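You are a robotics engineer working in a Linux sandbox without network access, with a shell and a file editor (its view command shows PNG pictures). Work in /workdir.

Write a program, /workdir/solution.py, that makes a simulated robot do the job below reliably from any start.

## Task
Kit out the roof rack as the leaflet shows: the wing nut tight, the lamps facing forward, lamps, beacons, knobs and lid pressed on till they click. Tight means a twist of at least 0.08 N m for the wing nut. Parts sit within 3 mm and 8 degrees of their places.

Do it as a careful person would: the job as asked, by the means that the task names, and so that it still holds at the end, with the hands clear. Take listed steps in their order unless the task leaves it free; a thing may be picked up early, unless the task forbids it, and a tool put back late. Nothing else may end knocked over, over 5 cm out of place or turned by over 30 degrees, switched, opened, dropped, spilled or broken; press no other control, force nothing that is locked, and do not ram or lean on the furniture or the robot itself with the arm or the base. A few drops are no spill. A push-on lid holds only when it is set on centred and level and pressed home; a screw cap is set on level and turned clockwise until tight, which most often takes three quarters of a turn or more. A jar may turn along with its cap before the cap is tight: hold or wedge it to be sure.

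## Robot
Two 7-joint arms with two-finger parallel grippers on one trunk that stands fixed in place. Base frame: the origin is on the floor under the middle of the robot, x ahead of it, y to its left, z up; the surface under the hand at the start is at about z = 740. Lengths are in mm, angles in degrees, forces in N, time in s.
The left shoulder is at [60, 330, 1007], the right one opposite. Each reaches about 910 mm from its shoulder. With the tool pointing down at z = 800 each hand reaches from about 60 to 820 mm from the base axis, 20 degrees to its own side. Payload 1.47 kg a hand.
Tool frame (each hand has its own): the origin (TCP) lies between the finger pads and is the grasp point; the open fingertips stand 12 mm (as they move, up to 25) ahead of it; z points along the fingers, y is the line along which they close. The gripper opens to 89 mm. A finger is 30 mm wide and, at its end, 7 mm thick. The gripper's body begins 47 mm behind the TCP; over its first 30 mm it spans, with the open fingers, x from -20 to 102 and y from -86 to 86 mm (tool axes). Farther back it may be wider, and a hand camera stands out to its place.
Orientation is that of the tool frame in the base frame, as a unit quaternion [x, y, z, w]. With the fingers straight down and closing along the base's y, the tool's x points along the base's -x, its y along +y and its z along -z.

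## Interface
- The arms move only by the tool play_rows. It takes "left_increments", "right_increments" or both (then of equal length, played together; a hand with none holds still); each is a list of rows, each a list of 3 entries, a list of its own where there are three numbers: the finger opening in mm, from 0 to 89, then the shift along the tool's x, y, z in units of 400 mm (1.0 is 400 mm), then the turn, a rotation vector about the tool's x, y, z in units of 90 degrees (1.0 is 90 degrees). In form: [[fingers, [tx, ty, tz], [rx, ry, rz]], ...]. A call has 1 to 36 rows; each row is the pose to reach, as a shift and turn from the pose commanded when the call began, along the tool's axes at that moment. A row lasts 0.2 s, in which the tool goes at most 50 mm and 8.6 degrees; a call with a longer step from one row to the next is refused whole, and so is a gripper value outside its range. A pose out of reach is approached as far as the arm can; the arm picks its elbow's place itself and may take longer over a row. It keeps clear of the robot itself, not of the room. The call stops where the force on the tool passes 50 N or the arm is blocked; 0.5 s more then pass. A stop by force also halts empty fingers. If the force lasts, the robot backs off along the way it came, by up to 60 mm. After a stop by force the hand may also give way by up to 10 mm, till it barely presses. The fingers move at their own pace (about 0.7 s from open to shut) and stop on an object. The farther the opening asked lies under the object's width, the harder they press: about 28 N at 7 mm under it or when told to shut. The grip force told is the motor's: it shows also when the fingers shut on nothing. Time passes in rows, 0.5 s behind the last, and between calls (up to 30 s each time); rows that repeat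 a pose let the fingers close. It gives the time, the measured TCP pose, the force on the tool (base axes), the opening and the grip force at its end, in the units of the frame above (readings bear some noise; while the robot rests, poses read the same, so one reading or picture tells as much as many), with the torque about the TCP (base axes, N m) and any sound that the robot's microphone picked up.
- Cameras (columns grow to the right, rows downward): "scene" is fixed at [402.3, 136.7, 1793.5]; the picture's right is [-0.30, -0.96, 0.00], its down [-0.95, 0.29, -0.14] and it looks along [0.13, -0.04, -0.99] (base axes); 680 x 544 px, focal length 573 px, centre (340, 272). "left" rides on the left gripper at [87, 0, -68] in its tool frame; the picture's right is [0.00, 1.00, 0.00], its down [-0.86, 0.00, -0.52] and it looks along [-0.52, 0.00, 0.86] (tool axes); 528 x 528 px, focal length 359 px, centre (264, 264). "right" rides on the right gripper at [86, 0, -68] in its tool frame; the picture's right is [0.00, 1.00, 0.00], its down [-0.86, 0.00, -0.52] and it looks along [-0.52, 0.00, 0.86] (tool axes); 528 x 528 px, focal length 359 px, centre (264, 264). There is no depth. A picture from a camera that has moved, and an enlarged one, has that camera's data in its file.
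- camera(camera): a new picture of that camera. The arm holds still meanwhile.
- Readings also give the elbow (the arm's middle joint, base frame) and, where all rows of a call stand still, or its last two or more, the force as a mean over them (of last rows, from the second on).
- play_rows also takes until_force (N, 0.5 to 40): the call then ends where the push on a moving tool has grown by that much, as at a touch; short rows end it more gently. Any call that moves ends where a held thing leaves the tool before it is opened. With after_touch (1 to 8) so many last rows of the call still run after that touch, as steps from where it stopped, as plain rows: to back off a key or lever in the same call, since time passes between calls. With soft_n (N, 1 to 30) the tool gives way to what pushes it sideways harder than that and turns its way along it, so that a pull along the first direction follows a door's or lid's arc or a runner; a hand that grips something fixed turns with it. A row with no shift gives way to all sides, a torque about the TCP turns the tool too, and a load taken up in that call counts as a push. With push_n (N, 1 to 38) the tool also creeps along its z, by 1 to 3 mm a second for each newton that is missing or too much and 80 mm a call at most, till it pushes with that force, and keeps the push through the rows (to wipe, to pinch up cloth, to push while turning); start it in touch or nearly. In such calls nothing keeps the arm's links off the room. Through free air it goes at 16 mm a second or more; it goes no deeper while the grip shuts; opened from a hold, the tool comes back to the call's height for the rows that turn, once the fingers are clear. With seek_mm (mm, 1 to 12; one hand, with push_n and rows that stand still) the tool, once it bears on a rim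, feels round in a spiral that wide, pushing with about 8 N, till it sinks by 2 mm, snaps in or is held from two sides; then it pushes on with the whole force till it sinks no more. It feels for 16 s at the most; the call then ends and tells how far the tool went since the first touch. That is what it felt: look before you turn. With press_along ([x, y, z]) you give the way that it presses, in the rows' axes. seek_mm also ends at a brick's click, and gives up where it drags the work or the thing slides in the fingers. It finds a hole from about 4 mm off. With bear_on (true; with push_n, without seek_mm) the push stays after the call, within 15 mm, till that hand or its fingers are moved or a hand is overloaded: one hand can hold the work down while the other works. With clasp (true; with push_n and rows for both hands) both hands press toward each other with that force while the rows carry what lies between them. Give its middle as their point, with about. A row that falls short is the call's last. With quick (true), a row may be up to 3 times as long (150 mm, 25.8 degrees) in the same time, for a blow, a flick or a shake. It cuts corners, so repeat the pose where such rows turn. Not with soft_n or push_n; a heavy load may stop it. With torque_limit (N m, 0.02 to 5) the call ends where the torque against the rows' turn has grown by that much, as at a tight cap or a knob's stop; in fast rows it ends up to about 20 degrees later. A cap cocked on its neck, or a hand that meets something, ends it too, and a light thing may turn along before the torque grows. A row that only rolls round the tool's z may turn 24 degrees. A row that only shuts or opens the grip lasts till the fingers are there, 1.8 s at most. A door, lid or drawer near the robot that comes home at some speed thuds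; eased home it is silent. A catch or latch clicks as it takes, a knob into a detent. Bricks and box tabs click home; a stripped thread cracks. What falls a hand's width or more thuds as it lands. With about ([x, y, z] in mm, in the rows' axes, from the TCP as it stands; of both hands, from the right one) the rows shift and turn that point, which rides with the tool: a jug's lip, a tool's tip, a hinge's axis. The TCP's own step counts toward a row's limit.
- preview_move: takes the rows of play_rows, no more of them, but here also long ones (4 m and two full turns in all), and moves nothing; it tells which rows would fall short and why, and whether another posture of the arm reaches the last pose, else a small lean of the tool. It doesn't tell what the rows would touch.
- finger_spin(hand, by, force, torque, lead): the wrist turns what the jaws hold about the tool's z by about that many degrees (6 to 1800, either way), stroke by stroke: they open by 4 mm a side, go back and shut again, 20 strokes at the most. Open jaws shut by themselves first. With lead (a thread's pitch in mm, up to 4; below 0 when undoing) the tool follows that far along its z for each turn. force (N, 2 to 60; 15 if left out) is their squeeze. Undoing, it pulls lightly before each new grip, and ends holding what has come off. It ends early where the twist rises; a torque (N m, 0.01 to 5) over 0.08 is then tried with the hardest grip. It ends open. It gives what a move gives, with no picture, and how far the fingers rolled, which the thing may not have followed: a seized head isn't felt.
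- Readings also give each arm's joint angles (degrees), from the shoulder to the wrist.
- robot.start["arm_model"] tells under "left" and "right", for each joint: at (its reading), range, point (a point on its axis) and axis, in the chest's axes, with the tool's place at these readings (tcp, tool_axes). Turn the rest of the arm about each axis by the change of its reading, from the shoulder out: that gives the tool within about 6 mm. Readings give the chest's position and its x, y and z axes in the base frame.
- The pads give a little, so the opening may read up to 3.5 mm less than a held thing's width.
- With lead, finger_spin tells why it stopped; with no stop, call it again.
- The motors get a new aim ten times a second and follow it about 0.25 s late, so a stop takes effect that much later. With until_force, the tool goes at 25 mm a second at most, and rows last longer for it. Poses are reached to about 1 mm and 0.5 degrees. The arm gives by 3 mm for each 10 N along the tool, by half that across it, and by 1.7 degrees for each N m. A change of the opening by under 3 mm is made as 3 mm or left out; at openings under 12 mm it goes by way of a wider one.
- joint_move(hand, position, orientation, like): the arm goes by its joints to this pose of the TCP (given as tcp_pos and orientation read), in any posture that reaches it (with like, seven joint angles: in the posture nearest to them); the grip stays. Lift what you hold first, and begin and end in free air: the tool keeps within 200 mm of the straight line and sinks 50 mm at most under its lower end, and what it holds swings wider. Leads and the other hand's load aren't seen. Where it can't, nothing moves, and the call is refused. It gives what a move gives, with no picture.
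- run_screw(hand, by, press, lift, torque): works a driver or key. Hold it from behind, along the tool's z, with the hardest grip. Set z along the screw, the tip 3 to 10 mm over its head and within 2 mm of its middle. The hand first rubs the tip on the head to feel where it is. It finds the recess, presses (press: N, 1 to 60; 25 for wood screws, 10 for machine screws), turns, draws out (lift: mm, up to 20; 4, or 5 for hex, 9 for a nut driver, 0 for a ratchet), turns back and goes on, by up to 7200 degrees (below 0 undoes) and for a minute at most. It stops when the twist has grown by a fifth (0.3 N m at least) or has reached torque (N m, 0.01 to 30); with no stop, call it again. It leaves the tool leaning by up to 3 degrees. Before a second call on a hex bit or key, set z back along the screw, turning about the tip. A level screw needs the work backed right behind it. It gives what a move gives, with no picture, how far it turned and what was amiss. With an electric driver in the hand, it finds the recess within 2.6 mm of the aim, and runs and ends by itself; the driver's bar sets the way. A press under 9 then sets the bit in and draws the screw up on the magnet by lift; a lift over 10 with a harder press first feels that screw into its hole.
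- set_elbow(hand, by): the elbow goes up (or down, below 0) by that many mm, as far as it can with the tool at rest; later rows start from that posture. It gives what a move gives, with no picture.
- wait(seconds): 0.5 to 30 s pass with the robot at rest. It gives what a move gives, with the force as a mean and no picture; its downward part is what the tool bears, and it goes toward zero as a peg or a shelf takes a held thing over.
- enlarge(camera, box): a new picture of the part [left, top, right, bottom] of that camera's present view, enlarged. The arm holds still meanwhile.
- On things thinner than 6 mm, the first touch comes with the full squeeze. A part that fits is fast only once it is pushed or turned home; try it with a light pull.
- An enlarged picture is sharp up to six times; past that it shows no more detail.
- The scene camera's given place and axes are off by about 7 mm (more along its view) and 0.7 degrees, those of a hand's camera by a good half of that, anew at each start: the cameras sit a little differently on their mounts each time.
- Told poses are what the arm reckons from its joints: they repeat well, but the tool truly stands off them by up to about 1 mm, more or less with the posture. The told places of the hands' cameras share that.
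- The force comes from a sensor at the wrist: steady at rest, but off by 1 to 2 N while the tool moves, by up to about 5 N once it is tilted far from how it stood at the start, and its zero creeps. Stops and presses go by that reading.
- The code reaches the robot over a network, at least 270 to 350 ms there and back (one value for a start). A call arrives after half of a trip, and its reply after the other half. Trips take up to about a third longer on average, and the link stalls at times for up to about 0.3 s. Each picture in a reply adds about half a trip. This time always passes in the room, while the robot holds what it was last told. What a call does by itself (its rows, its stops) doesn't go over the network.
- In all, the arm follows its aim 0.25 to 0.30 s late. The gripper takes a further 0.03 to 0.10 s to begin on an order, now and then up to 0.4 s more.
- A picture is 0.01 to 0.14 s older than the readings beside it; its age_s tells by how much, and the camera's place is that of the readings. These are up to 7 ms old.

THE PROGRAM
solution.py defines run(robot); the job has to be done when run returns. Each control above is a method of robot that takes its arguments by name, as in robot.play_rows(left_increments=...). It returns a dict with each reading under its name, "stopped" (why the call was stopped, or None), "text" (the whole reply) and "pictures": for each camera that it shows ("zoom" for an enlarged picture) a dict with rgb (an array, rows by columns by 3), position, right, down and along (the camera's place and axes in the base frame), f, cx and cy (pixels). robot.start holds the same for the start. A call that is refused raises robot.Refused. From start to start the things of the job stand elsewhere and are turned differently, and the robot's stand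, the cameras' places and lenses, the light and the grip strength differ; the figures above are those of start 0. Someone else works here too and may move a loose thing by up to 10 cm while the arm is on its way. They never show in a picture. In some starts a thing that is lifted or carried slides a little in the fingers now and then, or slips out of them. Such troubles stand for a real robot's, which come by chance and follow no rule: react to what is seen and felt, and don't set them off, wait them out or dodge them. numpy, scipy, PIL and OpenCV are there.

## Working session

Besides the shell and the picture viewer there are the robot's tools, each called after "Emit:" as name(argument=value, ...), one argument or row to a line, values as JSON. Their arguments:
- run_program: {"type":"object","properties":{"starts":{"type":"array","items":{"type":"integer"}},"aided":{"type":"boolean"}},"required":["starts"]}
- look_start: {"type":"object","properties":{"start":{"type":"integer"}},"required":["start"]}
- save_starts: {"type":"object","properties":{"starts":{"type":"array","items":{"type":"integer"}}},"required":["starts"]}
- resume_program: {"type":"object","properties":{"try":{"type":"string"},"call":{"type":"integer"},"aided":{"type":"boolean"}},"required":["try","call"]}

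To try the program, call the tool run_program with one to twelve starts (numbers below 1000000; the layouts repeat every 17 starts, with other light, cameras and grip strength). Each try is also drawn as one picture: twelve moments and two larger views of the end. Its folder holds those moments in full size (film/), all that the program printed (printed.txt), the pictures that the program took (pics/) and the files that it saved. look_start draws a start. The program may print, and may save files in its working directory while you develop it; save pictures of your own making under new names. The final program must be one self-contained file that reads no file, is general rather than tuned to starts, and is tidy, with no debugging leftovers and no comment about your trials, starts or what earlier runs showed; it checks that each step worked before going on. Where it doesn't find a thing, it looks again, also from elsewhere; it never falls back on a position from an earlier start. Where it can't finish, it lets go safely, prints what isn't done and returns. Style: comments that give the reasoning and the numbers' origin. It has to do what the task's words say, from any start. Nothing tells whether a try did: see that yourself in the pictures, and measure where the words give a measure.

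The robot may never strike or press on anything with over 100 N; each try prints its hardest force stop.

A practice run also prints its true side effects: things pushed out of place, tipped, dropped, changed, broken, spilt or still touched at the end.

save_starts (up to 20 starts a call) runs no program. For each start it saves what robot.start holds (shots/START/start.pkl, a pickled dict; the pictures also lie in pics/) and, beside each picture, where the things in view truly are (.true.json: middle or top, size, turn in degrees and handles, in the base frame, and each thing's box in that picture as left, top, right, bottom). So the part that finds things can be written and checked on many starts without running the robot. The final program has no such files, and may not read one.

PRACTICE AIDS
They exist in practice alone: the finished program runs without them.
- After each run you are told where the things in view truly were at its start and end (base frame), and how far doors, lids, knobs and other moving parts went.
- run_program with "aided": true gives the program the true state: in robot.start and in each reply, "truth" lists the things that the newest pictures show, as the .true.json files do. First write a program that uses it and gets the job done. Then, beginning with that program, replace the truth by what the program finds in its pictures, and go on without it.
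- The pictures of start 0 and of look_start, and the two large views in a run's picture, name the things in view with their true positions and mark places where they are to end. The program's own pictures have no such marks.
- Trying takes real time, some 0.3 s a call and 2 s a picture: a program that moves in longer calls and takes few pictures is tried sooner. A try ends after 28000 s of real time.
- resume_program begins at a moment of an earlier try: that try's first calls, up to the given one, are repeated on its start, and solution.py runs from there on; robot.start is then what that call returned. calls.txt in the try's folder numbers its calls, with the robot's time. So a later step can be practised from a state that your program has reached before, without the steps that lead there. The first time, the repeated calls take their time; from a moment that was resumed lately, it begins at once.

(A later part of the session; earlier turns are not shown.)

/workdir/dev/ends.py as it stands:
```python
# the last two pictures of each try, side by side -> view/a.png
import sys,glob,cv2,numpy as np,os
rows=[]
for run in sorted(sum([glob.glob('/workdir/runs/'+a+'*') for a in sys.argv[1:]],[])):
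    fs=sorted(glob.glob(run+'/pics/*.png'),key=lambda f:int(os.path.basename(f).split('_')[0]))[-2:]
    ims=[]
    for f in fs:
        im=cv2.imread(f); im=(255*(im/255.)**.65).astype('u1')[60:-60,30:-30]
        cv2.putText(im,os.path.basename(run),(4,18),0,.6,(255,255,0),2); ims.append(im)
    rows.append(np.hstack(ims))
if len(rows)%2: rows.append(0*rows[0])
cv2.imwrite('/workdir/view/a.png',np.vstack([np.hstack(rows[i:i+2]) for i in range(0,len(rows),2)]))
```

```bash
cd /workdir; export OMP_NUM_THREADS=1 OPENBLAS_NUM_THREADS=1; python dev/ends.py 044; cat src/f_arm.py
```

```text
# ---------------------------------------------------------------------------------------------
# The arms: what they can reach, what they would touch, and how they are moved.
# ---------------------------------------------------------------------------------------------

class Stuck(Exception):
    """A step cannot go on as planned."""


class Cornered(Stuck):
    """No hand can get at a part, or at its place."""


class Lost(Stuck):
    """A part is nowhere to be seen."""


class Chain:
    """The joints of one arm, from the model that the robot tells. Angles in radians."""

    def __init__(self, model, chest):
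        self.rest = np.radians(model['at'])
        self.low, self.high = np.radians(model['range']).T
        self.low[3] = np.radians(26)    # the elbow is straight at 23 degrees and must not fold over
        self.axes = unit(np.array(model['axis']) @ chest[:3, :3].T)
        self.points = moved(chest, np.array(model['point']))
        self.tool = chest @ pose(Rotation.from_matrix(np.array(model['tool_axes']).T).as_matrix(), model['tcp'])
        self.shoulder = self.points[0]
        self.ease = self.shoulder * [1, 0.6, 1] + [420, 0, -40]    # where the hand has most freedom
        self.shunned = []                                          # tool poses at which something went wrong

    def forward(self, joints):
        """For rows of joint angles: the tool's pose, and a point on each axis and its direction."""
        n = len(joints)
        R, p = np.tile(np.eye(3), (n, 1, 1)), np.zeros((n, 3))
        points, axes = np.empty((2, n, 7, 3))
        sin, cos = np.sin(joints - self.rest), np.cos(joints - self.rest)
        for j, (point, axis) in enumerate(zip(self.points, self.axes)):
            points[:, j], axes[:, j], K = R @ point + p, R @ axis, np.cross(np.eye(3), axis)
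            R = R @ (np.eye(3) + sin[:, j, None, None] * K + (1 - cos[:, j, None, None]) * (K @ K))
            p = points[:, j] - R @ point
        return poses(R, p) @ self.tool, points, axes

    def solve(self, goals, seed=None, rounds=24):
        """Joint angles for tool poses, by damped least squares. Like the robot, it keeps the elbow
        up and 20 degrees to the outside.
        Returns them, whether each pose is reached, and the points on the axes."""
        joints = np.array(np.broadcast_to(np.radians([0, 30, 0, 90, 0, 60, 0]) if seed is None else seed, (len(goals), 7)))
        if seed is None:
            x, y, _ = (goals[:, :3, 3] - self.shoulder).T
            joints[:, 0] = self.axes[0, 2] * np.arctan2(y, x)
        # The last joint takes up the roll first, lest the whole arm be swung round for it.
        T, _, axes = self.forward(joints)
        left = T[:, :3, :3].transpose(0, 2, 1) @ goals[:, :3, :3]
        roll = np.arctan2(left[:, 1, 0] - left[:, 0, 1], left[:, 0, 0] + left[:, 1, 1])
        joints[:, 6] += np.sign(axes[0, 6] @ T[0, :3, 2]) * roll
        for k in range(rounds + 1):
            T, points, axes = self.forward(joints)
            off = Rotation.from_matrix(goals[:, :3, :3] @ T[:, :3, :3].transpose(0, 2, 1)).as_rotvec()
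            miss = np.hstack([(goals[:, :3, 3] - T[:, :3, 3]) / 300, off])
            if k == rounds:
                return joints, np.linalg.norm(miss, axis=1) < 0.006, points
            rates = np.concatenate([np.cross(axes, T[:, None, :3, 3] - points) / 300, axes], 2)
            J = rates.transpose(0, 2, 1)
            drift = (joints + np.radians(20)) * [0, 0, -0.2, 0, 0, 0, 0] * (k < rounds - 5)
            damped = J @ rates + (1e-3 + 0.5 ** (k + 2)) * np.eye(6)
            step = drift + (rates @ np.linalg.solve(damped, miss[..., None] - J @ drift[..., None]))[..., 0]
            joints += step / np.maximum(1, np.abs(step).max(1, keepdims=True) / 0.5)
            joints[:, 6] = (joints[:, 6] + np.pi) % (2 * np.pi) - np.pi
            joints[:, :6] = np.clip(joints[:, :6], self.low[:6], self.high[:6])

    def strain(self, goals, room):
        """A price for each tool pose, infinite where it is out of reach or the arm would touch
        something. The robot picks its own elbow, so the joints keep well off their limits: the
        wrist is straight at 0 degrees, and past 130 the camera meets the forearm."""
        joints, reached, points = self.solve(goals)
        elbow, roll, wrist, spin = np.degrees(joints[:, 3:]).T
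        margins = np.array([(elbow - 31) / 40, (160 - elbow) / 15, (wrist + 15) / 50, (128 - wrist) / 20,
                            (115 - np.abs(roll)) / 30, (163 - np.abs(spin)) / 15, (points[:, 5, 0] - 170) / 60])
        links = np.stack([points[:, 6], points[:, 5], (points[:, 5] + points[:, 3]) / 2], 1)
        fine = reached & (margins > 0).all(0) & (links[..., 2] - 70 > room.wide.at(links)).all(1)
        price = 7 * np.square(1 - margins.clip(0, 1)).sum(0)
        # What has failed is not tried the same way again while there is a fair alternative.
        for T in self.shunned:
            off = inverse(T) @ goals
            price += 15 * ((np.linalg.norm(off[:, :3, 3], axis=1) < 60) & (np.linalg.norm(rotation_vector(off), axis=1) < 9))
        return np.where(fine, price, np.inf)


def skin(pieces, spacing):
    """Points all over the faces of convex pieces, about that far apart."""
    points = []
    for piece in pieces:
        for a, b, c in piece[ConvexHull(piece).simplices]:
            n = int(np.ceil(2 * max(np.linalg.norm([b - a, c - a, c - b], axis=1)) / spacing))
            s, t = (np.argwhere(np.add.outer(np.arange(n + 1), np.arange(n + 1)) <= n) / n).T
            points.append(a + s[:, None] * (b - a) + t[:, None] * (c - a))
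    points = np.vstack(list(pieces) + points)
    return points[np.unique(np.round(points / spacing), axis=0, return_index=True)[1]]


@functools.cache
def hand_points(width, opening, mesh=14):
    """Points on the hand while it closes from an opening to a width: those on the rims of the
    fingers, which come close to things, and those on all the rest, a mesh apart."""
    def rim(half, top, tip, ys):
        down, across = np.arange(tip, top, -3), np.linspace(-half, half, int(half / 1.5) + 1)
        return [box((-half, half), ys, down), box(across, ys, [tip])]

    tip, outer = fingertip(width), opening / 2 + 7
    plate = np.linspace(width / 2 + 1, outer, int((outer - width / 2) / 3) + 1)
    finger = np.vstack(rim(15, tip - 42, tip, plate) + rim(8, tip - 42, tip - 8, [outer + 3.5, outer + 7]))
    return np.vstack([finger, finger * [1, -1, 1]]), skin(jaw_pieces(opening)[2::3] + BODY_PIECES, mesh)


class Room:
    """The heights of everything but one part, widened by several margins. A finer mesh of points
    on the hand takes longer to check, and lets it come closer."""

    def __init__(self, scene, without=None, mesh=14):
        self.mesh, self.margin = mesh, 0.43 * mesh
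        relief = scene.relief(without).add(scene.on_table(NEXT_DOOR))
        self.tight, self.loose, self.roomy = (relief.widened(radius) for radius in (1.5, 4.5, mesh - 2))
        self.wide = Relief(relief.centre, cv2.dilate(relief.heights, np.ones((121, 121))))

    @staticmethod
    def headroom(relief, tools, points):
        """How far the points, carried by each tool pose, stay over the heights."""
        batches = np.array_split(tools.astype('f4'), len(tools) // 500 + 1)
        carried = (points.astype('f4') @ T[:, :3, :3].transpose(0, 2, 1) + T[:, None, :3, 3] for T in batches)
        return np.concatenate([(p[..., 2] - relief.at(p)).min(1) for p in carried])

    def crowding(self, tools, width, opening):
        """A price for how near the hand comes to things, infinite where it might touch. Parts and
        heights are known to about 0.5 mm, so the fingers keep 1 mm off."""
        fingers, rest = hand_points(width, opening, self.mesh)
        price = np.full(len(tools), np.inf)
        free = np.nonzero(self.headroom(self.tight, tools, fingers[::9]) > 1)[0]
        free = free[self.headroom(self.roomy, tools[free], rest) > self.margin]
        tools = tools[free]
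        # Jaws that do not close level come in on a slant.
        gap = np.minimum(*(self.headroom(self.tight, backed_off(tools, way), fingers) for way in (0, 14)))
        near = self.headroom(self.loose, tools, fingers) < 0
        price[free] = np.where(gap > 1, 4 / np.maximum(gap, 1) + 3 * near, np.inf)
        return price


def lowest(points, within):
    """The middle of those points that lie within so many mm of the lowest."""
    return points[points[:, 2] < points[:, 2].min() + within].mean(0)


def backed_off(tools, way):
    """Tool poses moved by that way along the steepest line between the pads."""
    closing = tools[..., :3, 1]
    result = tools.copy()
    result[..., :3, 3] += way * unit(Z - closing[..., 2:] * closing)
    return result


def paced(path, mm, degrees=7.6):
    """Poses along a path, no more than that far apart. A row may go 50 mm and 8.6 degrees."""
    turns = Rotation.from_matrix(path[:, :3, :3])
    effort = np.maximum(np.linalg.norm(np.diff(path[:, :3, 3], axis=0), axis=1) / mm,
                        np.degrees((turns[:-1].inv() * turns[1:]).magnitude()) / degrees)
    done = np.concatenate([[0], np.cumsum(effort + 1e-6)])
    at = np.linspace(0, done[-1], int(np.ceil(done[-1])) + 1)[1:]
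    return poses(Slerp(done, turns)(at).as_matrix(), np.stack([np.interp(at, done, p) for p in path[:, :3, 3].T], 1))


# What a hand holds: the part, its pose in the tool's frame, its width between the pads, and
# the tool pose at which it was taken.
Load = collections.namedtuple('Load', 'part held width taken')


class Arm:
    """One arm with its hand and camera."""

    def __init__(self, robot, side):
        self.robot, self.side, self.lens = robot, side, Lens()
        start = robot.start
        chest = pose(Rotation.from_matrix(np.array(start['chest axes']).T).as_matrix(), start['chest position'])
        self.chain = Chain(start['arm_model'][side], chest)
        self.whole = start['pictures'][side]
        self.opening = 89    # as last asked for
        self.load = None
        self.clicked = False
        # The pictures tell a place of the tool that lies up to 1 mm from that of the readings.
        self.bias = View(self.whole, self.lens, 89).told[:3, 3] - start[f'{side}_tcp_pos']
        self.read(start)

    def listen(self, reply):
        self.clicked |= bool(re.search('heard: .*(snap|click)', reply['text']))
        return reply

    def read(self, reply):
        """Takes in the readings of a reply. Returns why the call was stopped, or None."""
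        def reading(name):
            return np.array(reply[f'{self.side}_{name}'])

        self.tool = pose(Rotation.from_quat(reading('orientation')).as_matrix(),
                         reading('tcp_pos') + self.bias + self.lens.offset)
        self.joints, self.gap = np.radians(reading('joint angles')), float(reading('finger_gap'))
        self.torque = reading('wrist_torque')
        self.force = reading('contact_force')  # DEV
        self.listen(reply)
        trace(self, reply)  # DEV
        # Held things keep the fingers 4.5 mm or more from where they are told to be.
        if self.load and ('left the tool' in (reply['stopped'] or '') or self.gap < self.opening + 2.5):
            part, held, self.load = self.load.part, self.load.held, None
            part.left_at = moved(self.tool @ held, part.kind.shape.middle)
            raise Stuck(f'the {part.kind.name} slipped out of the fingers')
        return reply['stopped']

    def play(self, path, opening=None, **options):
        """Plays a row for each tool pose of the path. Returns why it ended early, or None."""
        if opening is not None and not self.load:
            self.opening = float(np.clip(opening, 0, 89))
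        path = np.array(path)
        while len(path):
            steps = inverse(self.tool) @ path[:36]
            turns = rotation_vector(steps)
            # A rotation vector cannot say more than half a turn.
            count = len(list(itertools.takewhile(lambda v: np.linalg.norm(v) < 179, turns)))
            rows = [[self.opening, list(T[:3, 3] / 400), list(v / 90)] for T, v in zip(steps[:count], turns)]
            try:
                stopped = self.read(self.robot.play_rows(**{self.side + '_increments': rows}, **options))
            except self.robot.Refused as refusal:
                raise Stuck(f'a move was refused: {refusal}')
            off = inverse(path[count - 1]) @ self.tool
            if stopped or not options and (np.linalg.norm(off[:3, 3]) > 12 or np.linalg.norm(rotation_vector(off)) > 4):
                return stopped or 'out of reach'
            path = path[count:]
        return None

    def move(self, goal, mm=25, opening=None, **options):
        """Goes straight to a pose, by so many mm a row."""
        return self.play(paced(np.array([self.tool, goal]), mm), opening, **options)

    def sink(self, goal, mm, newtons):
        """Sets the hand right above a pose, then goes down to it or till it touches something."""
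        above = raised(goal, max((self.tool - goal)[2, 3], 0))
        return self.play(paced(np.array([self.tool, above, goal]), mm), until_force=newtons)

    def grip(self, opening):
        self.play([self.tool], opening)

    def push(self, newtons, rows=6, **options):
        """Presses straight down. The arm bends outward under load, which would cock a part on its
        pin, so the tool is told to give way to anything over 1 N from the side."""
        return self.play([self.tool] * rows, push_n=newtons, press_along=list(-self.tool[2, :3]), **options or {'soft_n': 1})

    def route(self, goal, room):
        """A path to a pose that keeps 15 mm over everything. The hand turns as it would if all
        joints went evenly, so no joint is wound past its end. Where the straight way is out of
        reach, the path bows toward a place where the arm is at ease."""
        end, reached, _ = self.chain.solve(goal[None])
        share = np.linspace(0, 1, 41)[:, None]
        blend = self.joints + share * (end - self.joints)
        points = np.vstack([p[::3] for p in hand_points(round(self.gap), 89)]
                           + ([moved(self.load.held, self.load.part.kind.shape.corners)] if self.load else []))
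        line = self.tool[:3, 3] + share * (goal[:3, 3] - self.tool[:3, 3])
        for bow in (0, 0.3, 0.6, 1) if reached[0] else ():
            bowed = line + bow * np.sin(np.pi * share) * (self.chain.ease - line)
            path = poses(self.chain.forward(blend)[0][:, :3, :3], bowed)
            path[0], path[-1] = self.tool, goal
            lift = (15 - room.headroom(room.roomy, path, points)).clip(0)
            lift = ndimage.maximum_filter1d(lift, 5)
            # Rise first and sink last, with no dips between.
            height = path[:, 2, 3] + lift
            path[:, 2, 3] = np.minimum(np.maximum.accumulate(height), np.maximum.accumulate(height[::-1])[::-1])
            joints, fine, _ = self.chain.solve(path, blend)
            # The shoulder's joints may jump, as they do the same thing when the upper arm is upright.
            if fine.all() and np.abs(np.diff(joints[:, 3:], axis=0)).max() < 0.6:
                return np.concatenate([[self.tool], path, [goal]])
        return None

    def unwind(self, goal):
        """Brings the arm back to its plain posture, with the wrist rolled as for a goal. A move by
        the joints may sag by 50 mm and swings wide, so it is made high up."""
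        self.move(raised(self.tool, max(self.chain.ease[2] - self.tool[2, 3], 0)), 40)
        self.move(pose(self.tool[:3, :3], self.chain.ease), 40)
        plain, there = self.chain.solve(np.array([shift(self.chain.ease) @ DOWN, goal]))[0]
        plain[6] = there[6]
        T = self.chain.forward(plain[None])[0][0]
        target = dict(hand=self.side, position=list(T[:3, 3]), orientation=list(Rotation.from_matrix(T[:3, :3]).as_quat()))
        for posture in {'like': list(np.degrees(plain))}, {}:
            with contextlib.suppress(self.robot.Refused):
                return self.read(self.robot.joint_move(**target, **posture))
        return None

    def travel(self, goal, room, opening=None):
        """Goes to a pose through free air."""
        def go():
            path = self.route(goal, room)
            return 'out of reach' if path is None else self.play(paced(path, 40), opening)

        stopped = go()
        if stopped == 'out of reach':
            note('UNWIND', np.degrees(self.joints), six(goal))  # DEV
            stopped = self.unwind(goal) or go()
        if stopped:
            self.chain.shunned.append(goal)
            raise Stuck(f'the {self.side} arm did not get there: {stopped}')

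    def picture(self, points=None, margin=0):
        """A whole picture, or an enlarged one of these points with a margin in mm."""
        if points is None:
            picture = self.listen(self.robot.camera(camera=self.side))['pictures'][self.side]
        else:
            points, f = moved(inverse(self.tool @ self.lens.mount), points), self.whole['f']
            uv = [self.whole['cx'], self.whole['cy']] + f * points[:, :2] / points[:, 2:]
            size = len(self.whole['rgb'])
            # Pictures are sharp up to six times.
            side = int(np.clip(np.ptp(uv, axis=0).max() + 2 * margin * f / points[:, 2].mean(), size / 6, size))
            left, top = (int(c) for c in np.clip((uv.min(0) + uv.max(0) - side) / 2, 0, size - side))
            reply = self.robot.enlarge(camera=self.side, box=[left, top, left + side, top + side])
            picture = self.listen(reply)['pictures']['zoom']
        view = View(picture, self.lens, self.gap, self.load)
        # The camera's place is told more finely than the tool's, and after the arm has settled.
        self.bias += 0.15 * np.clip((view.tool - self.tool)[:3, 3], -1, 1)
        self.tool = view.tool
        keep(self, view, picture)  # DEV
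        return view
```

View /workdir/view/a.png

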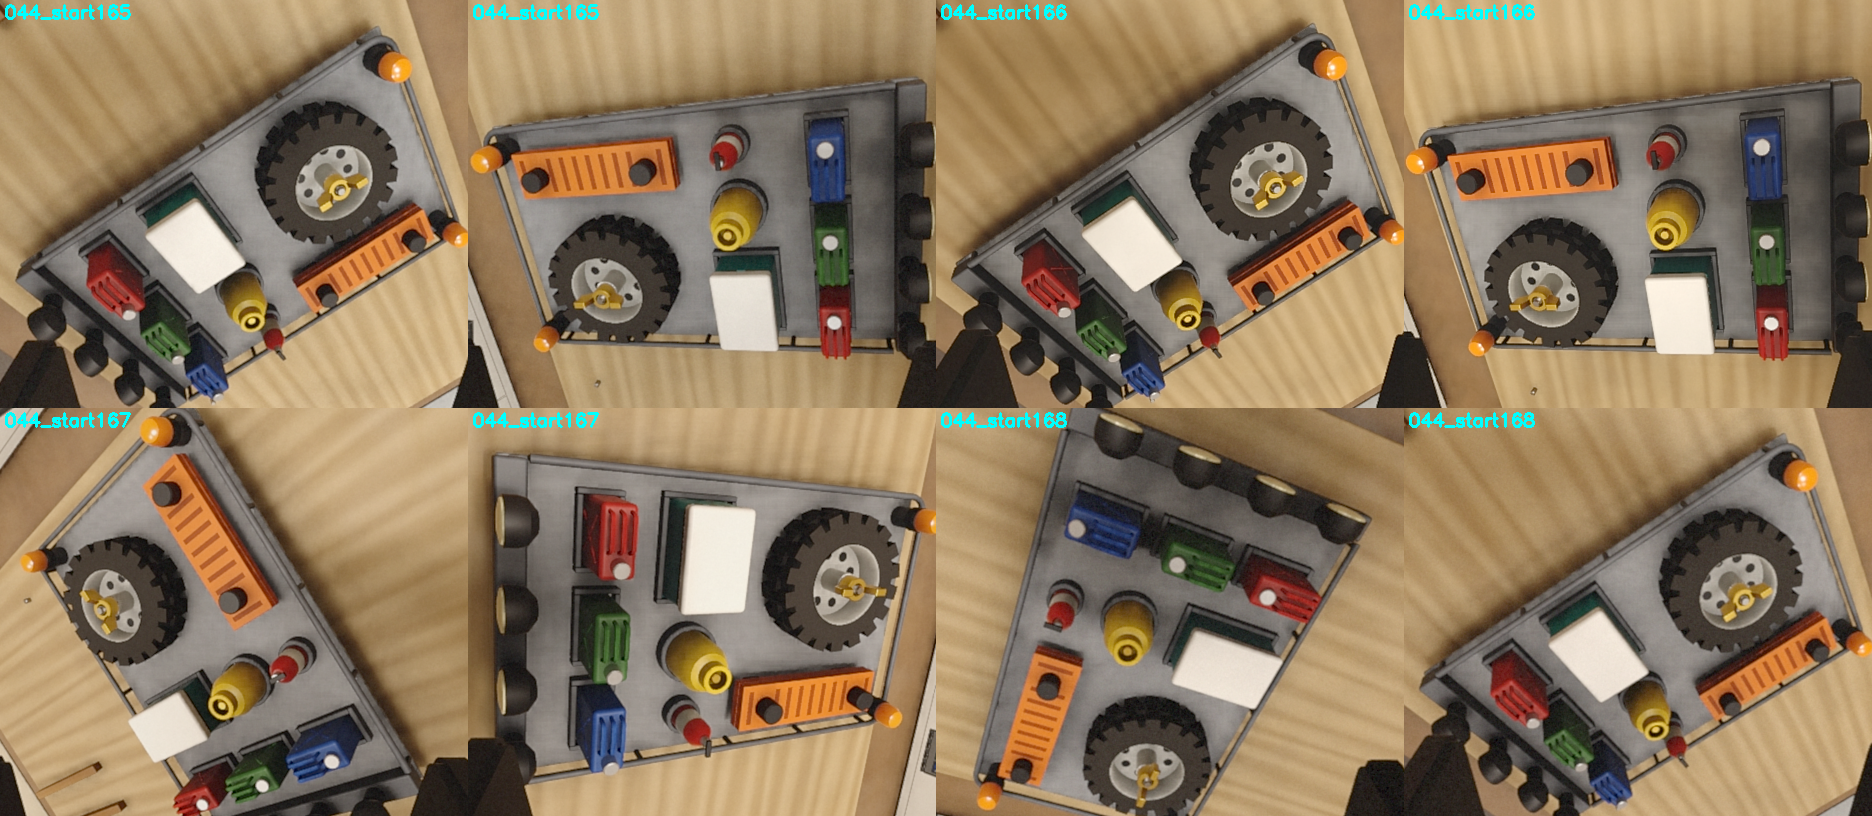

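```bash
cd /workdir; ./build.sh; cmp dev/final.py dev/final_042.py && echo same; (cat dev/sol.py dev/hooks.py; echo "run=full") > solution.py; cat src/i_job.py
```

```text
same


# ---------------------------------------------------------------------------------------------
# The job.
# ---------------------------------------------------------------------------------------------

# A step of the leaflet: the part, its place on the rack (x and y, height, yaw), how it is made
# fast, and at what heights over that place it meets its pin or frame and comes to rest by itself.
Step = collections.namedtuple('Step', 'kind at height yaw fixing lead rest')
LADDER_PLACE = tuple(np.mean(LADDER_PINS, 0))
STEPS = ([Step(WHEEL, STUD, 0, 0, None, 41, 0), Step(NUT, STUD, 30, 0, 'screw', 11, 5.6),
          Step(LADDER, LADDER_PLACE, 7, 0, None, 20, 0), Step(LADDER, LADDER_PLACE, 13, 0, None, 14, 0)]
         + [Step(KNOB, at, 19, 0, 'press', 8, 2) for at in LADDER_PINS]
         + [Step(BEACON, at, 13, 0, 'press', 6.3, 2) for at in POSTS]
         + [Step(COOLER, COOLER_FRAME, 0, 90, None, 6.2, 0), Step(LID, COOLER_FRAME, 22, 90, 'press', 4, 1),
            Step(EXTINGUISHER, SMALL_RING, 0, -90, None, 9, 0), Step(BOTTLE, BIG_RING, 0, 0, None, 9, 0)]
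         + [Step(can, at, 0, -90, None, 7, 0) for can, at in zip(CANS, CAN_FRAMES)]
         + [Step(LAMP, at, BAR, 0, 'press', 7.2, 2) for at in LAMP_PINS])


def place_of(step):
    return shift(*step.at, step.height) @ turn(Z, step.yaw)


def bears(lower, upper):
    """Whether the part of one step lies under that of another."""
    return lower.height < upper.height and np.linalg.norm(np.subtract(lower.at, upper.at)) < lower.kind.shape.radius


# A fit that fails on a poor picture costs one attempt, like any other trouble.
TROUBLES = Stuck, ValueError, IndexError, QhullError, cv2.error


class Job:
    def __init__(self, robot):
        self.eyes = Eyes(robot)
        self.arms = self.eyes.arms
        self.done = {}       # the part that was used for each step
        self.moves = 0       # how often a hand has set out to take a part

    @property
    def scene(self):
        return self.eyes.scene

    def clicked(self):
        return any(arm.clicked for arm in self.arms)

    def forget_clicks(self):
        for arm in self.arms:
            arm.clicked = False

    @staticmethod
    def way_out(tool, width, part, T):
        """How far the hand has to back off till its fingers are 10 mm over the part."""
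        tips = moved(tool, hand_points(width, min(width + PICK_PLAY, 89))[0])
        return moved(T, part.kind.shape.corners)[:, 2].max() - tips[:, 2].min() + 10

    def take(self, part, move, may_turn=False):
        """Takes a part, after a last look from right above it."""
        arm, tool = move.arm, move.start @ move.grip
        self.moves += 1
        least = min(hold.width for hold in part.kind.holds) if may_turn else move.width
        way = self.way_out(tool, move.width, part, move.start)
        self.eyes.travel(arm, backed_off(tool, way + 10), 89)
        view = arm.picture(moved(move.start, part.kind.shape.corners), 8)
        found = Finder(self.scene, part, [view], part.middle, least=0).confirm(move.start)
        show('hover', part, [view], found, move.start)  # DEV
        if found is None:
            raise Stuck(f'the {part.kind.name} is no longer where it was')
        tool = found.pose @ move.grip
        # The fingers take 0.7 s to come in, so four rows pass before the hand goes down.
        over = backed_off(tool, way)
        arm.play([*paced(np.array([arm.tool, over]), 5), *[over] * 3], move.width + PICK_PLAY)
        stopped = arm.move(tool, 5, until_force=6)
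        if not stopped:
            arm.grip(least - 8)
        # The opening may read 3.5 mm less than the width of what is held.
        if stopped or not least - 4 < arm.gap < move.width + 2.5:
            arm.chain.shunned.append(tool)
            part.misses += 1
            arm.grip(move.width + PICK_PLAY)
            arm.move(backed_off(tool, way), 8)
            raise Stuck(f'the {part.kind.name} did not come between the fingers')
        part.left_at, part.pose, part.step = part.middle, None, None
        part.fast, part.in_vain, part.misses, part.shoves = False, False, 0, 0
        self.forget_clicks()
        # The pads centre and square the part, but leave it where it is along them.
        held = inverse(move.grip)
        held[[0, 2], 3] += moved(inverse(arm.tool), tool[:3, 3])[[0, 2]]
        arm.load = Load(part, held, move.width, tool)
        arm.move(backed_off(tool, way), 8)

    def let_go(self, arm, play):
        """Opens the fingers by that much and backs off."""
        (part, held, width, _), arm.load = arm.load, None
        part.pose = arm.tool @ held
        arm.grip(width + play)
        arm.move(backed_off(arm.tool, self.way_out(arm.tool, width, part, part.pose)), 8)

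    def look_in_hand(self, arm):
        """Looks how the load sits in the fingers. Returns its pose."""
        part, held, _, taken = arm.load
        view = arm.picture(moved(arm.tool @ held, part.kind.shape.corners), 12)
        finder = Finder(self.scene, part, [view], moved(view.tool @ held, part.kind.shape.middle), least=0)
        found = finder.in_hand(view.tool, held, -taken[2, :3])
        show('held', part, [view], found, view.tool @ held)  # DEV
        arm.load = arm.load._replace(held=inverse(view.tool) @ found.pose)
        return found.pose

    def set_down(self, arm, end):
        """Puts the load down on the board."""
        self.eyes.travel(arm, raised(end @ inverse(arm.load.held), 25))
        self.look_in_hand(arm)
        tool = end @ inverse(arm.load.held)
        if not arm.sink(raised(tool, 6), 5, 4):
            arm.sink(raised(tool, -8), 1, 2.5)
        note('set down', (arm.tool - tool)[:3, 3])  # DEV
        self.let_go(arm, PICK_PLAY)

    def mount(self, arm, place, step):
        """Puts the load in its place, given in the rack's frame, and makes it fast."""
        part = arm.load.part
        self.eyes.travel(arm, raised(self.scene.rack @ place @ inverse(arm.load.held), step.lead + 12))
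        self.look_in_hand(arm)
        end = level_pose(self.eyes.glance(arm) @ place)
        checkpoint(self)  # DEV

        def caught():
            """Whether the part still stands on the pin or rim; its chamfer takes up 1 mm."""
            note('high', six(inverse(end) @ arm.tool @ arm.load.held))  # DEV
            return (arm.tool @ arm.load.held - end)[2, 3] > min((step.lead - 1 + step.rest) / 2, step.rest + 5)

        tool, self.scene.rack_doubted = end @ inverse(arm.load.held), True
        # The joints have some play, so the aim is corrected twice more on the way down to the pin.
        for height in step.lead + 7, step.lead + 2.5, -6:
            if arm.sink(raised(tool, height), 2, 4):
                break
        for newtons in 6, 10:
            if caught():
                arm.push(newtons)
        if caught():
            self.look_in_hand(arm)
        if caught():
            arm.push(9, 2, seek_mm=2)
        if caught():
            raise Stuck(f'the {part.kind.name} did not find its place')
        part.step, part.fast = step, self.clicked()
        note('mounted', part.kind.name, part.fast)  # DEV
        self.let_go(arm, RELEASE_PLAY)
        # The parts click at about 15 N, and at that they would slide in the fingers.
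        if step.fixing == 'press' and not part.fast:
            self.press(part)

    def over(self, part, height, gaps, sweep=0):
        """The arm and the tool pose that bring the fingertips to that height on a part's axis, as
        upright as may be, with room to roll the hand clockwise by the sweep. A hand that need not
        roll may lean farther. It then sets the long edge of a finger level across the axis,
        because a part that is pressed off its middle cocks and does not click."""
        room, spot, options = Room(self.scene, part), moved(part.pose, height * Z), []
        rolls = np.array([turn(Z, roll) for roll in np.linspace(0, sweep, sweep // 20 + 1)])
        tips = np.vstack([moved(T, FINGER.points) for T in finger_poses(gaps[0])])
        leans = np.repeat((0, 3, 6, 9, 12) if sweep else (0, 4, 9, 14, 19, 24, 29, 34), 12)
        for arm in self.arms:
            tools, away = [], np.cross(spot - arm.chain.shoulder, Z)
            for lean, yaw in zip(leans, itertools.cycle(range(0, 360, 30))):
                R = turn(Z, yaw_of(self.scene.rack) + yaw) @ DOWN
                R = turn(away if sweep else R[:3, 0] * np.copysign(1, R[:3, 0] @ away), lean) @ R
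                touching = moved(R, fingertip(gaps[0]) * Z) if sweep else lowest(moved(R, tips), 0.1)
                tools.append(shift(spot - touching) @ R @ rolls)
            flat, shape = np.concatenate(tools), (len(tools), len(rolls))
            prices = (arm.chain.strain(flat, room) + room.crowding(flat, *gaps)).reshape(shape).mean(1)
            wound = np.abs(np.diff(arm.chain.solve(flat)[0][:, 6].reshape(shape))).max(1, initial=0) > 1
            prices = np.where(wound, np.inf, prices + leans + (arm is not self.eyes.working))
            options.append((prices.min(), arm, tools[prices.argmin()][0]))
        price, arm, tool = min(options, key=lambda option: option[0])
        if not np.isfinite(price):
            raise Stuck(f'no hand reaches the top of the {part.kind.name}')
        return arm, tool

    @staticmethod
    def tighten(arm, idle):
        """Rolls on till the wrist bears 0.18 N m more than when idle. The task asks for 0.08 N m.
        The nut's last 15 degrees take 0.1 to 0.15, and then each degree adds 0.08. The loose rack
        would turn along at 0.25, so the steps are small."""
        for _ in range(45):
            arm.play([arm.tool @ turn(Z, 0.6)] * 2)
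            note('  twist', arm.torque[2] - idle)  # DEV
            if arm.torque[2] - idle > 0.18:
                break

    def screw(self, part):
        """Turns the nut by its wings, which stand loosely between the fingertips: that forgives a
        hand that is off the stud's axis or leans. The thread is 6 turns long, with a pitch of 1 mm."""
        slot, clear = 9, 42
        # The hub is 8.3 mm high and the wings 15.7.
        arm, start = self.over(part, 10.3, (slot, clear), 178)
        roll = (yaw_of(start @ DOWN) - yaw_of(part.pose)) % 180
        self.eyes.travel(arm, raised(start @ turn(Z, roll), 25), clear)
        self.scene.rack_doubted = True
        seated = self.scene.rack[2, 3] + WHEEL.height + 10.3 + fingertip(slot)
        for _ in range(20):
            if arm.sink(start @ turn(Z, roll), 5, 5):
                raise Stuck('the fingers met something beside the wing nut')
            idle = arm.torque[2]
            arm.grip(slot)
            # The hand runs on for 0.3 s after a stop, so a stroke takes all 36 rows of a call.
            stopped = arm.play([start @ turn(Z, r) for r in np.linspace(roll, 180, 37)[1:]], torque_limit=0.09)
            if stopped:
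                self.tighten(arm, idle)
            borne = arm.torque[2]
            arm.grip(clear)
            if stopped:
                # What the wrist is rid of as the fingers open is the twist that was on the nut.
                part.fast = borne - arm.torque[2] > 0.12
                note('twist', borne - arm.torque[2])  # DEV
                break
            arm.play([arm.tool @ turn(Z, -r) for r in np.linspace(0, 178, 9)[1:]])
            start, roll = raised(start, -0.5 * (180 - roll) / 180 * (start[2, 3] > seated)), 0
        part.in_vain = not stopped
        arm.move(raised(arm.tool, 25), 8)

    def press(self, part):
        """Presses a part home with the shut fingertips, harder and harder till it clicks. Push fits
        need 30 N at most; one that is silent at that has gone on askew and must come off again."""
        arm, tool = self.over(part, part.kind.height, (0, 0))
        self.eyes.travel(arm, raised(tool, 15), 0)
        self.scene.rack_doubted = True
        # A loaded arm shoves outward with 1 to 2 N, which would cock the part. A leaning hand makes
        # up for that by bearing 4 mm short of the axis. If all stays silent, it tries to either side.
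        away = unit((tool[:3, 3] - arm.chain.shoulder) * [1, 1, 0])
        for short in np.array([0, 2, -2]) + 4 * (angle_between(tool[:3, 2], -Z) > 1):
            aim = shift(-short * away) @ tool
            # If it is felt over 3 mm too soon, it does not stand as it should.
            felt = not arm.sink(raised(aim, 4), 4, 4) and arm.sink(raised(aim, -7), 2, 4) and (arm.tool - aim)[2, 3] < 3
            if felt:
                for newtons in 12, 18, 24, 31:
                    if not self.clicked():
                        arm.push(newtons)
                arm.push(1)
            note('pressed', self.clicked(), short, (arm.tool - tool)[:3, 3], angle_between(tool[:3, 2], -Z))  # DEV
            arm.move(raised(tool, 20), 8)
            if self.clicked() or not felt:
                break
        part.fast = part.fast or self.clicked()
        part.in_vain = not part.fast

    def misfit(self, part, step):
        """How far a part is off its place: sideways, in height, and by what angle."""
        goal = self.scene.rack @ place_of(step)
        off = min(inverse(goal) @ alike(part.kind, part.pose), key=lambda T: np.linalg.norm(rotation_vector(T)))
        note('home?', part.kind.name, six(off))  # DEV
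        free_to_turn = part.kind.fold == 0 or part.kind is NUT
        angle = angle_between(off[:3, 2], Z) if free_to_turn else np.linalg.norm(rotation_vector(off))
        return np.hypot(*off[:2, 3]), off[2, 3], angle

    def shove(self, part, arm, start, end):
        self.eyes.travel(arm, raised(start, part.top - self.scene.table + 15), 0)
        self.scene.rack_doubted, part.misses, part.shoves = True, 0, part.shoves + 1
        if not arm.move(start, 4, until_force=4):
            arm.move(end, 2, until_force=6)
            # The fingers start 6 mm short of the part.
            way = (arm.tool - start)[:3, 3] * [1, 1, 0]
            part.pose = shift(way - 6 * unit(way)) @ part.pose
        arm.move(raised(arm.tool, 40), 8)

    def dislodge(self, part):
        """Gets a part out of a corner, by a pinch or by a push. Returns whether there was a way."""
        planner = Planner(self.scene, self.arms, part, cornered=True)
        # Pushing only prepares for a pinch, so with each push a poorer pinch is put up with.
        move, weary = planner.shift_aside(), 8 * part.shoves
        shove = None if move and move.price < 26 + weary else planner.best_shove()
        note('free', part.kind.name, move and (move.price, move.width), shove and shove[0])  # DEV
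        if shove and (not move or shove[0] + weary < move.price):
            self.shove(part, *shove[1:])
        elif move:
            self.take(part, move, may_turn=True)
            self.set_down(move.arm, move.end)
        return bool(move or shove)

    def make_room(self, spot, part):
        """Moves the loose part that lies nearest to a spot away, if it is within a hand's breadth."""
        near = [(np.linalg.norm((other.middle - spot)[:2]), other)
                for other in self.scene.others(part) if other.place is None]
        for distance, other in sorted(near, key=lambda pair: pair[0]):
            if distance < 90:
                self.eyes.locate(other)
                if self.dislodge(other):
                    return
        raise Stuck(f'no room can be made for the {part.kind.name}')

    def advance(self, part, step):
        """Makes the next move of a loose part toward its place."""
        for other in self.scene.others(part):
            if other.doubted:
                with contextlib.suppress(Stuck):
                    self.eyes.locate(other)
        if part.misses > 1 and self.dislodge(part):
            return
        rack, planner = self.scene.rack, Planner(self.scene, self.arms, part)
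        if not planner.reaches(rack @ place_of(step)):
            self.make_room((rack @ place_of(step))[:3, 3], part)
            return
        move, last = planner.plan(rack @ place_of(step))
        note('move', part.kind.name, move.arm.side, move.price, move.width, last, six(move.start @ move.grip), six(move.end @ move.grip))  # DEV
        self.take(part, move)
        if last:
            self.mount(move.arm, inverse(rack) @ move.end, step)
        else:
            self.set_down(move.arm, move.end)

    def work_on(self, part, step):
        """Looks at a part and does what it needs next. Returns whether the step is done."""
        if self.scene.rack_doubted:
            self.eyes.look_at_rack()
        self.eyes.locate(part)
        aside, height, angle = self.misfit(part, step)
        # Pins and frames have under 1 mm of play, and are over 4 mm high. So a part that is this
        # low and near is on its pin or in its frame; the rest of the margin is for the cameras.
        square = aside < 4 and angle < 7
        if square and height < 2.5 and (part.fast or not step.fixing):
            part.step = step
            part.place = place_of(step) @ turn(Z, (part.kind is NUT) * yaw_of(inverse(self.scene.rack) @ part.pose))
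            return True
        if square and height < step.lead - 2 and step.fixing and not part.in_vain:
            self.screw(part) if step.fixing == 'screw' else self.press(part)
        elif part.fast and aside < 12:
            # Pulling at it would lift the rack, so it is only looked at again.
            raise Stuck(f'the {part.kind.name} is fast, but does not sit as it should')
        else:
            self.advance(part, step)
        return False

    def recover(self):
        """Puts down what a hand still holds, where it was taken or else on a free spot, and lifts the hand."""
        arm, self.scene.rack_doubted = self.eyes.working, True
        for way in 'back', 'aside', 'straight down':
            if arm.load:
                with contextlib.suppress(Stuck):
                    part, _, _, goal = arm.load
                    arm.move(raised(arm.tool, 45), 8)
                    if way == 'aside':
                        spots = Planner(self.scene, self.arms, part).spots()
                        goal = shift((spots[arm is self.arms[1]] - goal[:3, 3]) * [1, 1, 0]) @ goal
                    if way != 'straight down':
                        self.eyes.travel(arm, raised(goal, 40))
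                    arm.move(raised(arm.tool, self.scene.table - arm.tool[2, 3]), 2, until_force=3)
                    self.let_go(arm, PICK_PLAY)
        with contextlib.suppress(Stuck):
            arm.move(raised(arm.tool, 30), 10)

    def do(self, step):
        """Does one step. Of like parts the farthest goes first, since the rack grows higher."""
        self.done.pop(step, None)
        self.forget_clicks()
        loose = sorted((part for part in self.scene.parts if part.kind is step.kind and part.step in (None, step)),
                       key=lambda part: (part.step is None, 0 if part.pose is None else -part.middle[0]))
        cornered, troubles = [], 0
        for _ in range(32):
            part = loose[0]
            part.place = None
            try:
                checkpoint(self)  # DEV
                if part in cornered:
                    cornered.remove(part)
                    if not self.dislodge(part):
                        self.make_room(part.middle, part)
                elif self.work_on(part, step):
                    self.done[step] = part
                    return
            except Cornered:
                note('cornered')  # DEV
                # Another of its kind may lie better, and taking that one may make room.
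                cornered.append(part)
                loose.append(loose.pop(0))
            except TROUBLES as trouble:
                print(f'Trouble with the {part.kind.name}: {trouble}.')
                troubled(trouble)  # DEV
                self.recover()
                troubles += 1 + 2 * isinstance(trouble, Lost)
                if troubles > 8:
                    return

    def inspect(self):
        """Looks the rack over from two sides. Returns the steps whose parts no longer show in their
        places. A part that another one holds down is vouched for by that one."""
        views, doubtful = self.eyes.look_at_rack(), []
        for step, part in self.done.items():
            if not any(bears(step, other) for other in self.done):
                found = Finder(self.scene, part, views, part.middle, least=0).follow(part.pose)
                show('inspect', part, views, found, part.pose)  # DEV
                if credit(found) < LIKELY or np.linalg.norm(moved(found.pose, part.kind.shape.middle) - part.middle) > 2.5:
                    doubtful.append(step)
        return doubtful

    def do_all(self):
        """Goes through the leaflet. Then goes twice more over what is missing or has been upset."""
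        for again in range(3):
            doubtful = []
            with contextlib.suppress(*TROUBLES):
                doubtful = self.inspect() if again else []
            steps = [step for step in STEPS if step in doubtful or step not in self.done]
            moves = self.moves
            for step in steps:
                if all(other in self.done for other in STEPS if bears(other, step)):
                    note('=== STEP', STEPS.index(step), step.kind.name)  # DEV
                    self.do(step)
            if self.moves == moves and len(self.done) == len(STEPS):
                return


def run(robot):
    job = Job(robot)
    JOB[0] = job  # DEV
    for _ in range(3):
        try:
            job.eyes.survey()
        except TROUBLES as trouble:
            print(f'Trouble with the first look round: {trouble}.')
            troubled(trouble)  # DEV
        else:
            job.do_all()
            break
    job.eyes.stand_clear()
    missing = [step.kind.name for step in STEPS if step not in job.done]
    print('Not done: ' + ', '.join(missing) + '.' if missing else 'The rack is kitted out.')
```

Emit:
run_program(
  starts=[161],
  aided=true,
)

```text
start 161: the program ran to its end; ended at 2814 s after 1310 calls; force stops 0; side effects: none; picture: runs/045_start161/film.png
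truly, at the start (base frame, mm): model jerry can middle [764.0, -279.0, 772.0], turned 149.0 degrees; model jerry can middle [539.0, -307.0, 763.0], turned 158.0 degrees; model jerry can middle [765.0, -176.0, 772.0], turned 160.0 degrees; model cooler middle [623.0, -173.0, 762.0], turned -123.0 degrees; model gas bottle middle [567.0, -254.0, 772.0], turned 159.0 degrees; model fire extinguisher middle [686.0, -203.0, 772.0], turned 35.0 degrees; spare wheel middle [684.0, 344.0, 761.0], turned -37.0 degrees; sand ladder middle [547.0, 295.0, 762.0], turned -90.0 degrees; sand ladder middle [547.0, 233.0, 762.0], turned -90.0 degrees; cooler lid middle [776.0, -116.0, 754.0], turned -109.0 degrees; wing nut middle [738.0, 142.0, 755.0], turned 11.0 degrees; ladder knob middle [807.0, 95.0, 746.0], turned 62.0 degrees; ladder knob middle [690.0, -92.0, 755.0], turned 155.0 degrees; beacon middle [568.0, -87.0, 757.0], turned 177.0 degrees; beacon middle [416.0, -52.0, 748.0], turned 136.0 degrees; spot lamp middle [451.0, -147.0, 757.0], turned 167.0 degrees
truly, at the end (base frame, mm): model jerry can middle [527.0, 71.0, 792.0], turned -90.0 degrees; model jerry can middle [527.0, 21.0, 792.0], turned -90.0 degrees; model jerry can middle [528.0, -29.0, 792.0], turned -90.0 degrees; model cooler middle [581.0, 63.0, 782.0], turned 90.0 degrees; model gas bottle middle [581.0, 3.0, 792.0], turned 16.0 degrees; model fire extinguisher middle [582.0, -37.0, 792.0], turned -90.0 degrees; spare wheel middle [671.0, 48.0, 784.0], turned -68.0 degrees; sand ladder middle [666.0, -31.0, 780.0], turned -90.0 degrees; sand ladder middle [665.0, -31.0, 786.0], turned -90.0 degrees; cooler lid middle [581.0, 63.0, 797.0], turned -90.0 degrees; wing nut middle [671.0,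 48.0, 807.0], turned 0.0 degrees; ladder knob middle [630.0, -31.0, 796.0], turned 119.0 degrees; ladder knob middle [702.0, -31.0, 796.0], turned 99.0 degrees; beacon middle [731.0, 89.0, 794.0], turned -21.0 degrees; beacon middle [731.0, -47.0, 794.0], turned -177.0 degrees; spot lamp middle [485.0, 2.0, 799.0], turned -90.0 degrees
The rack is kitted out.
```

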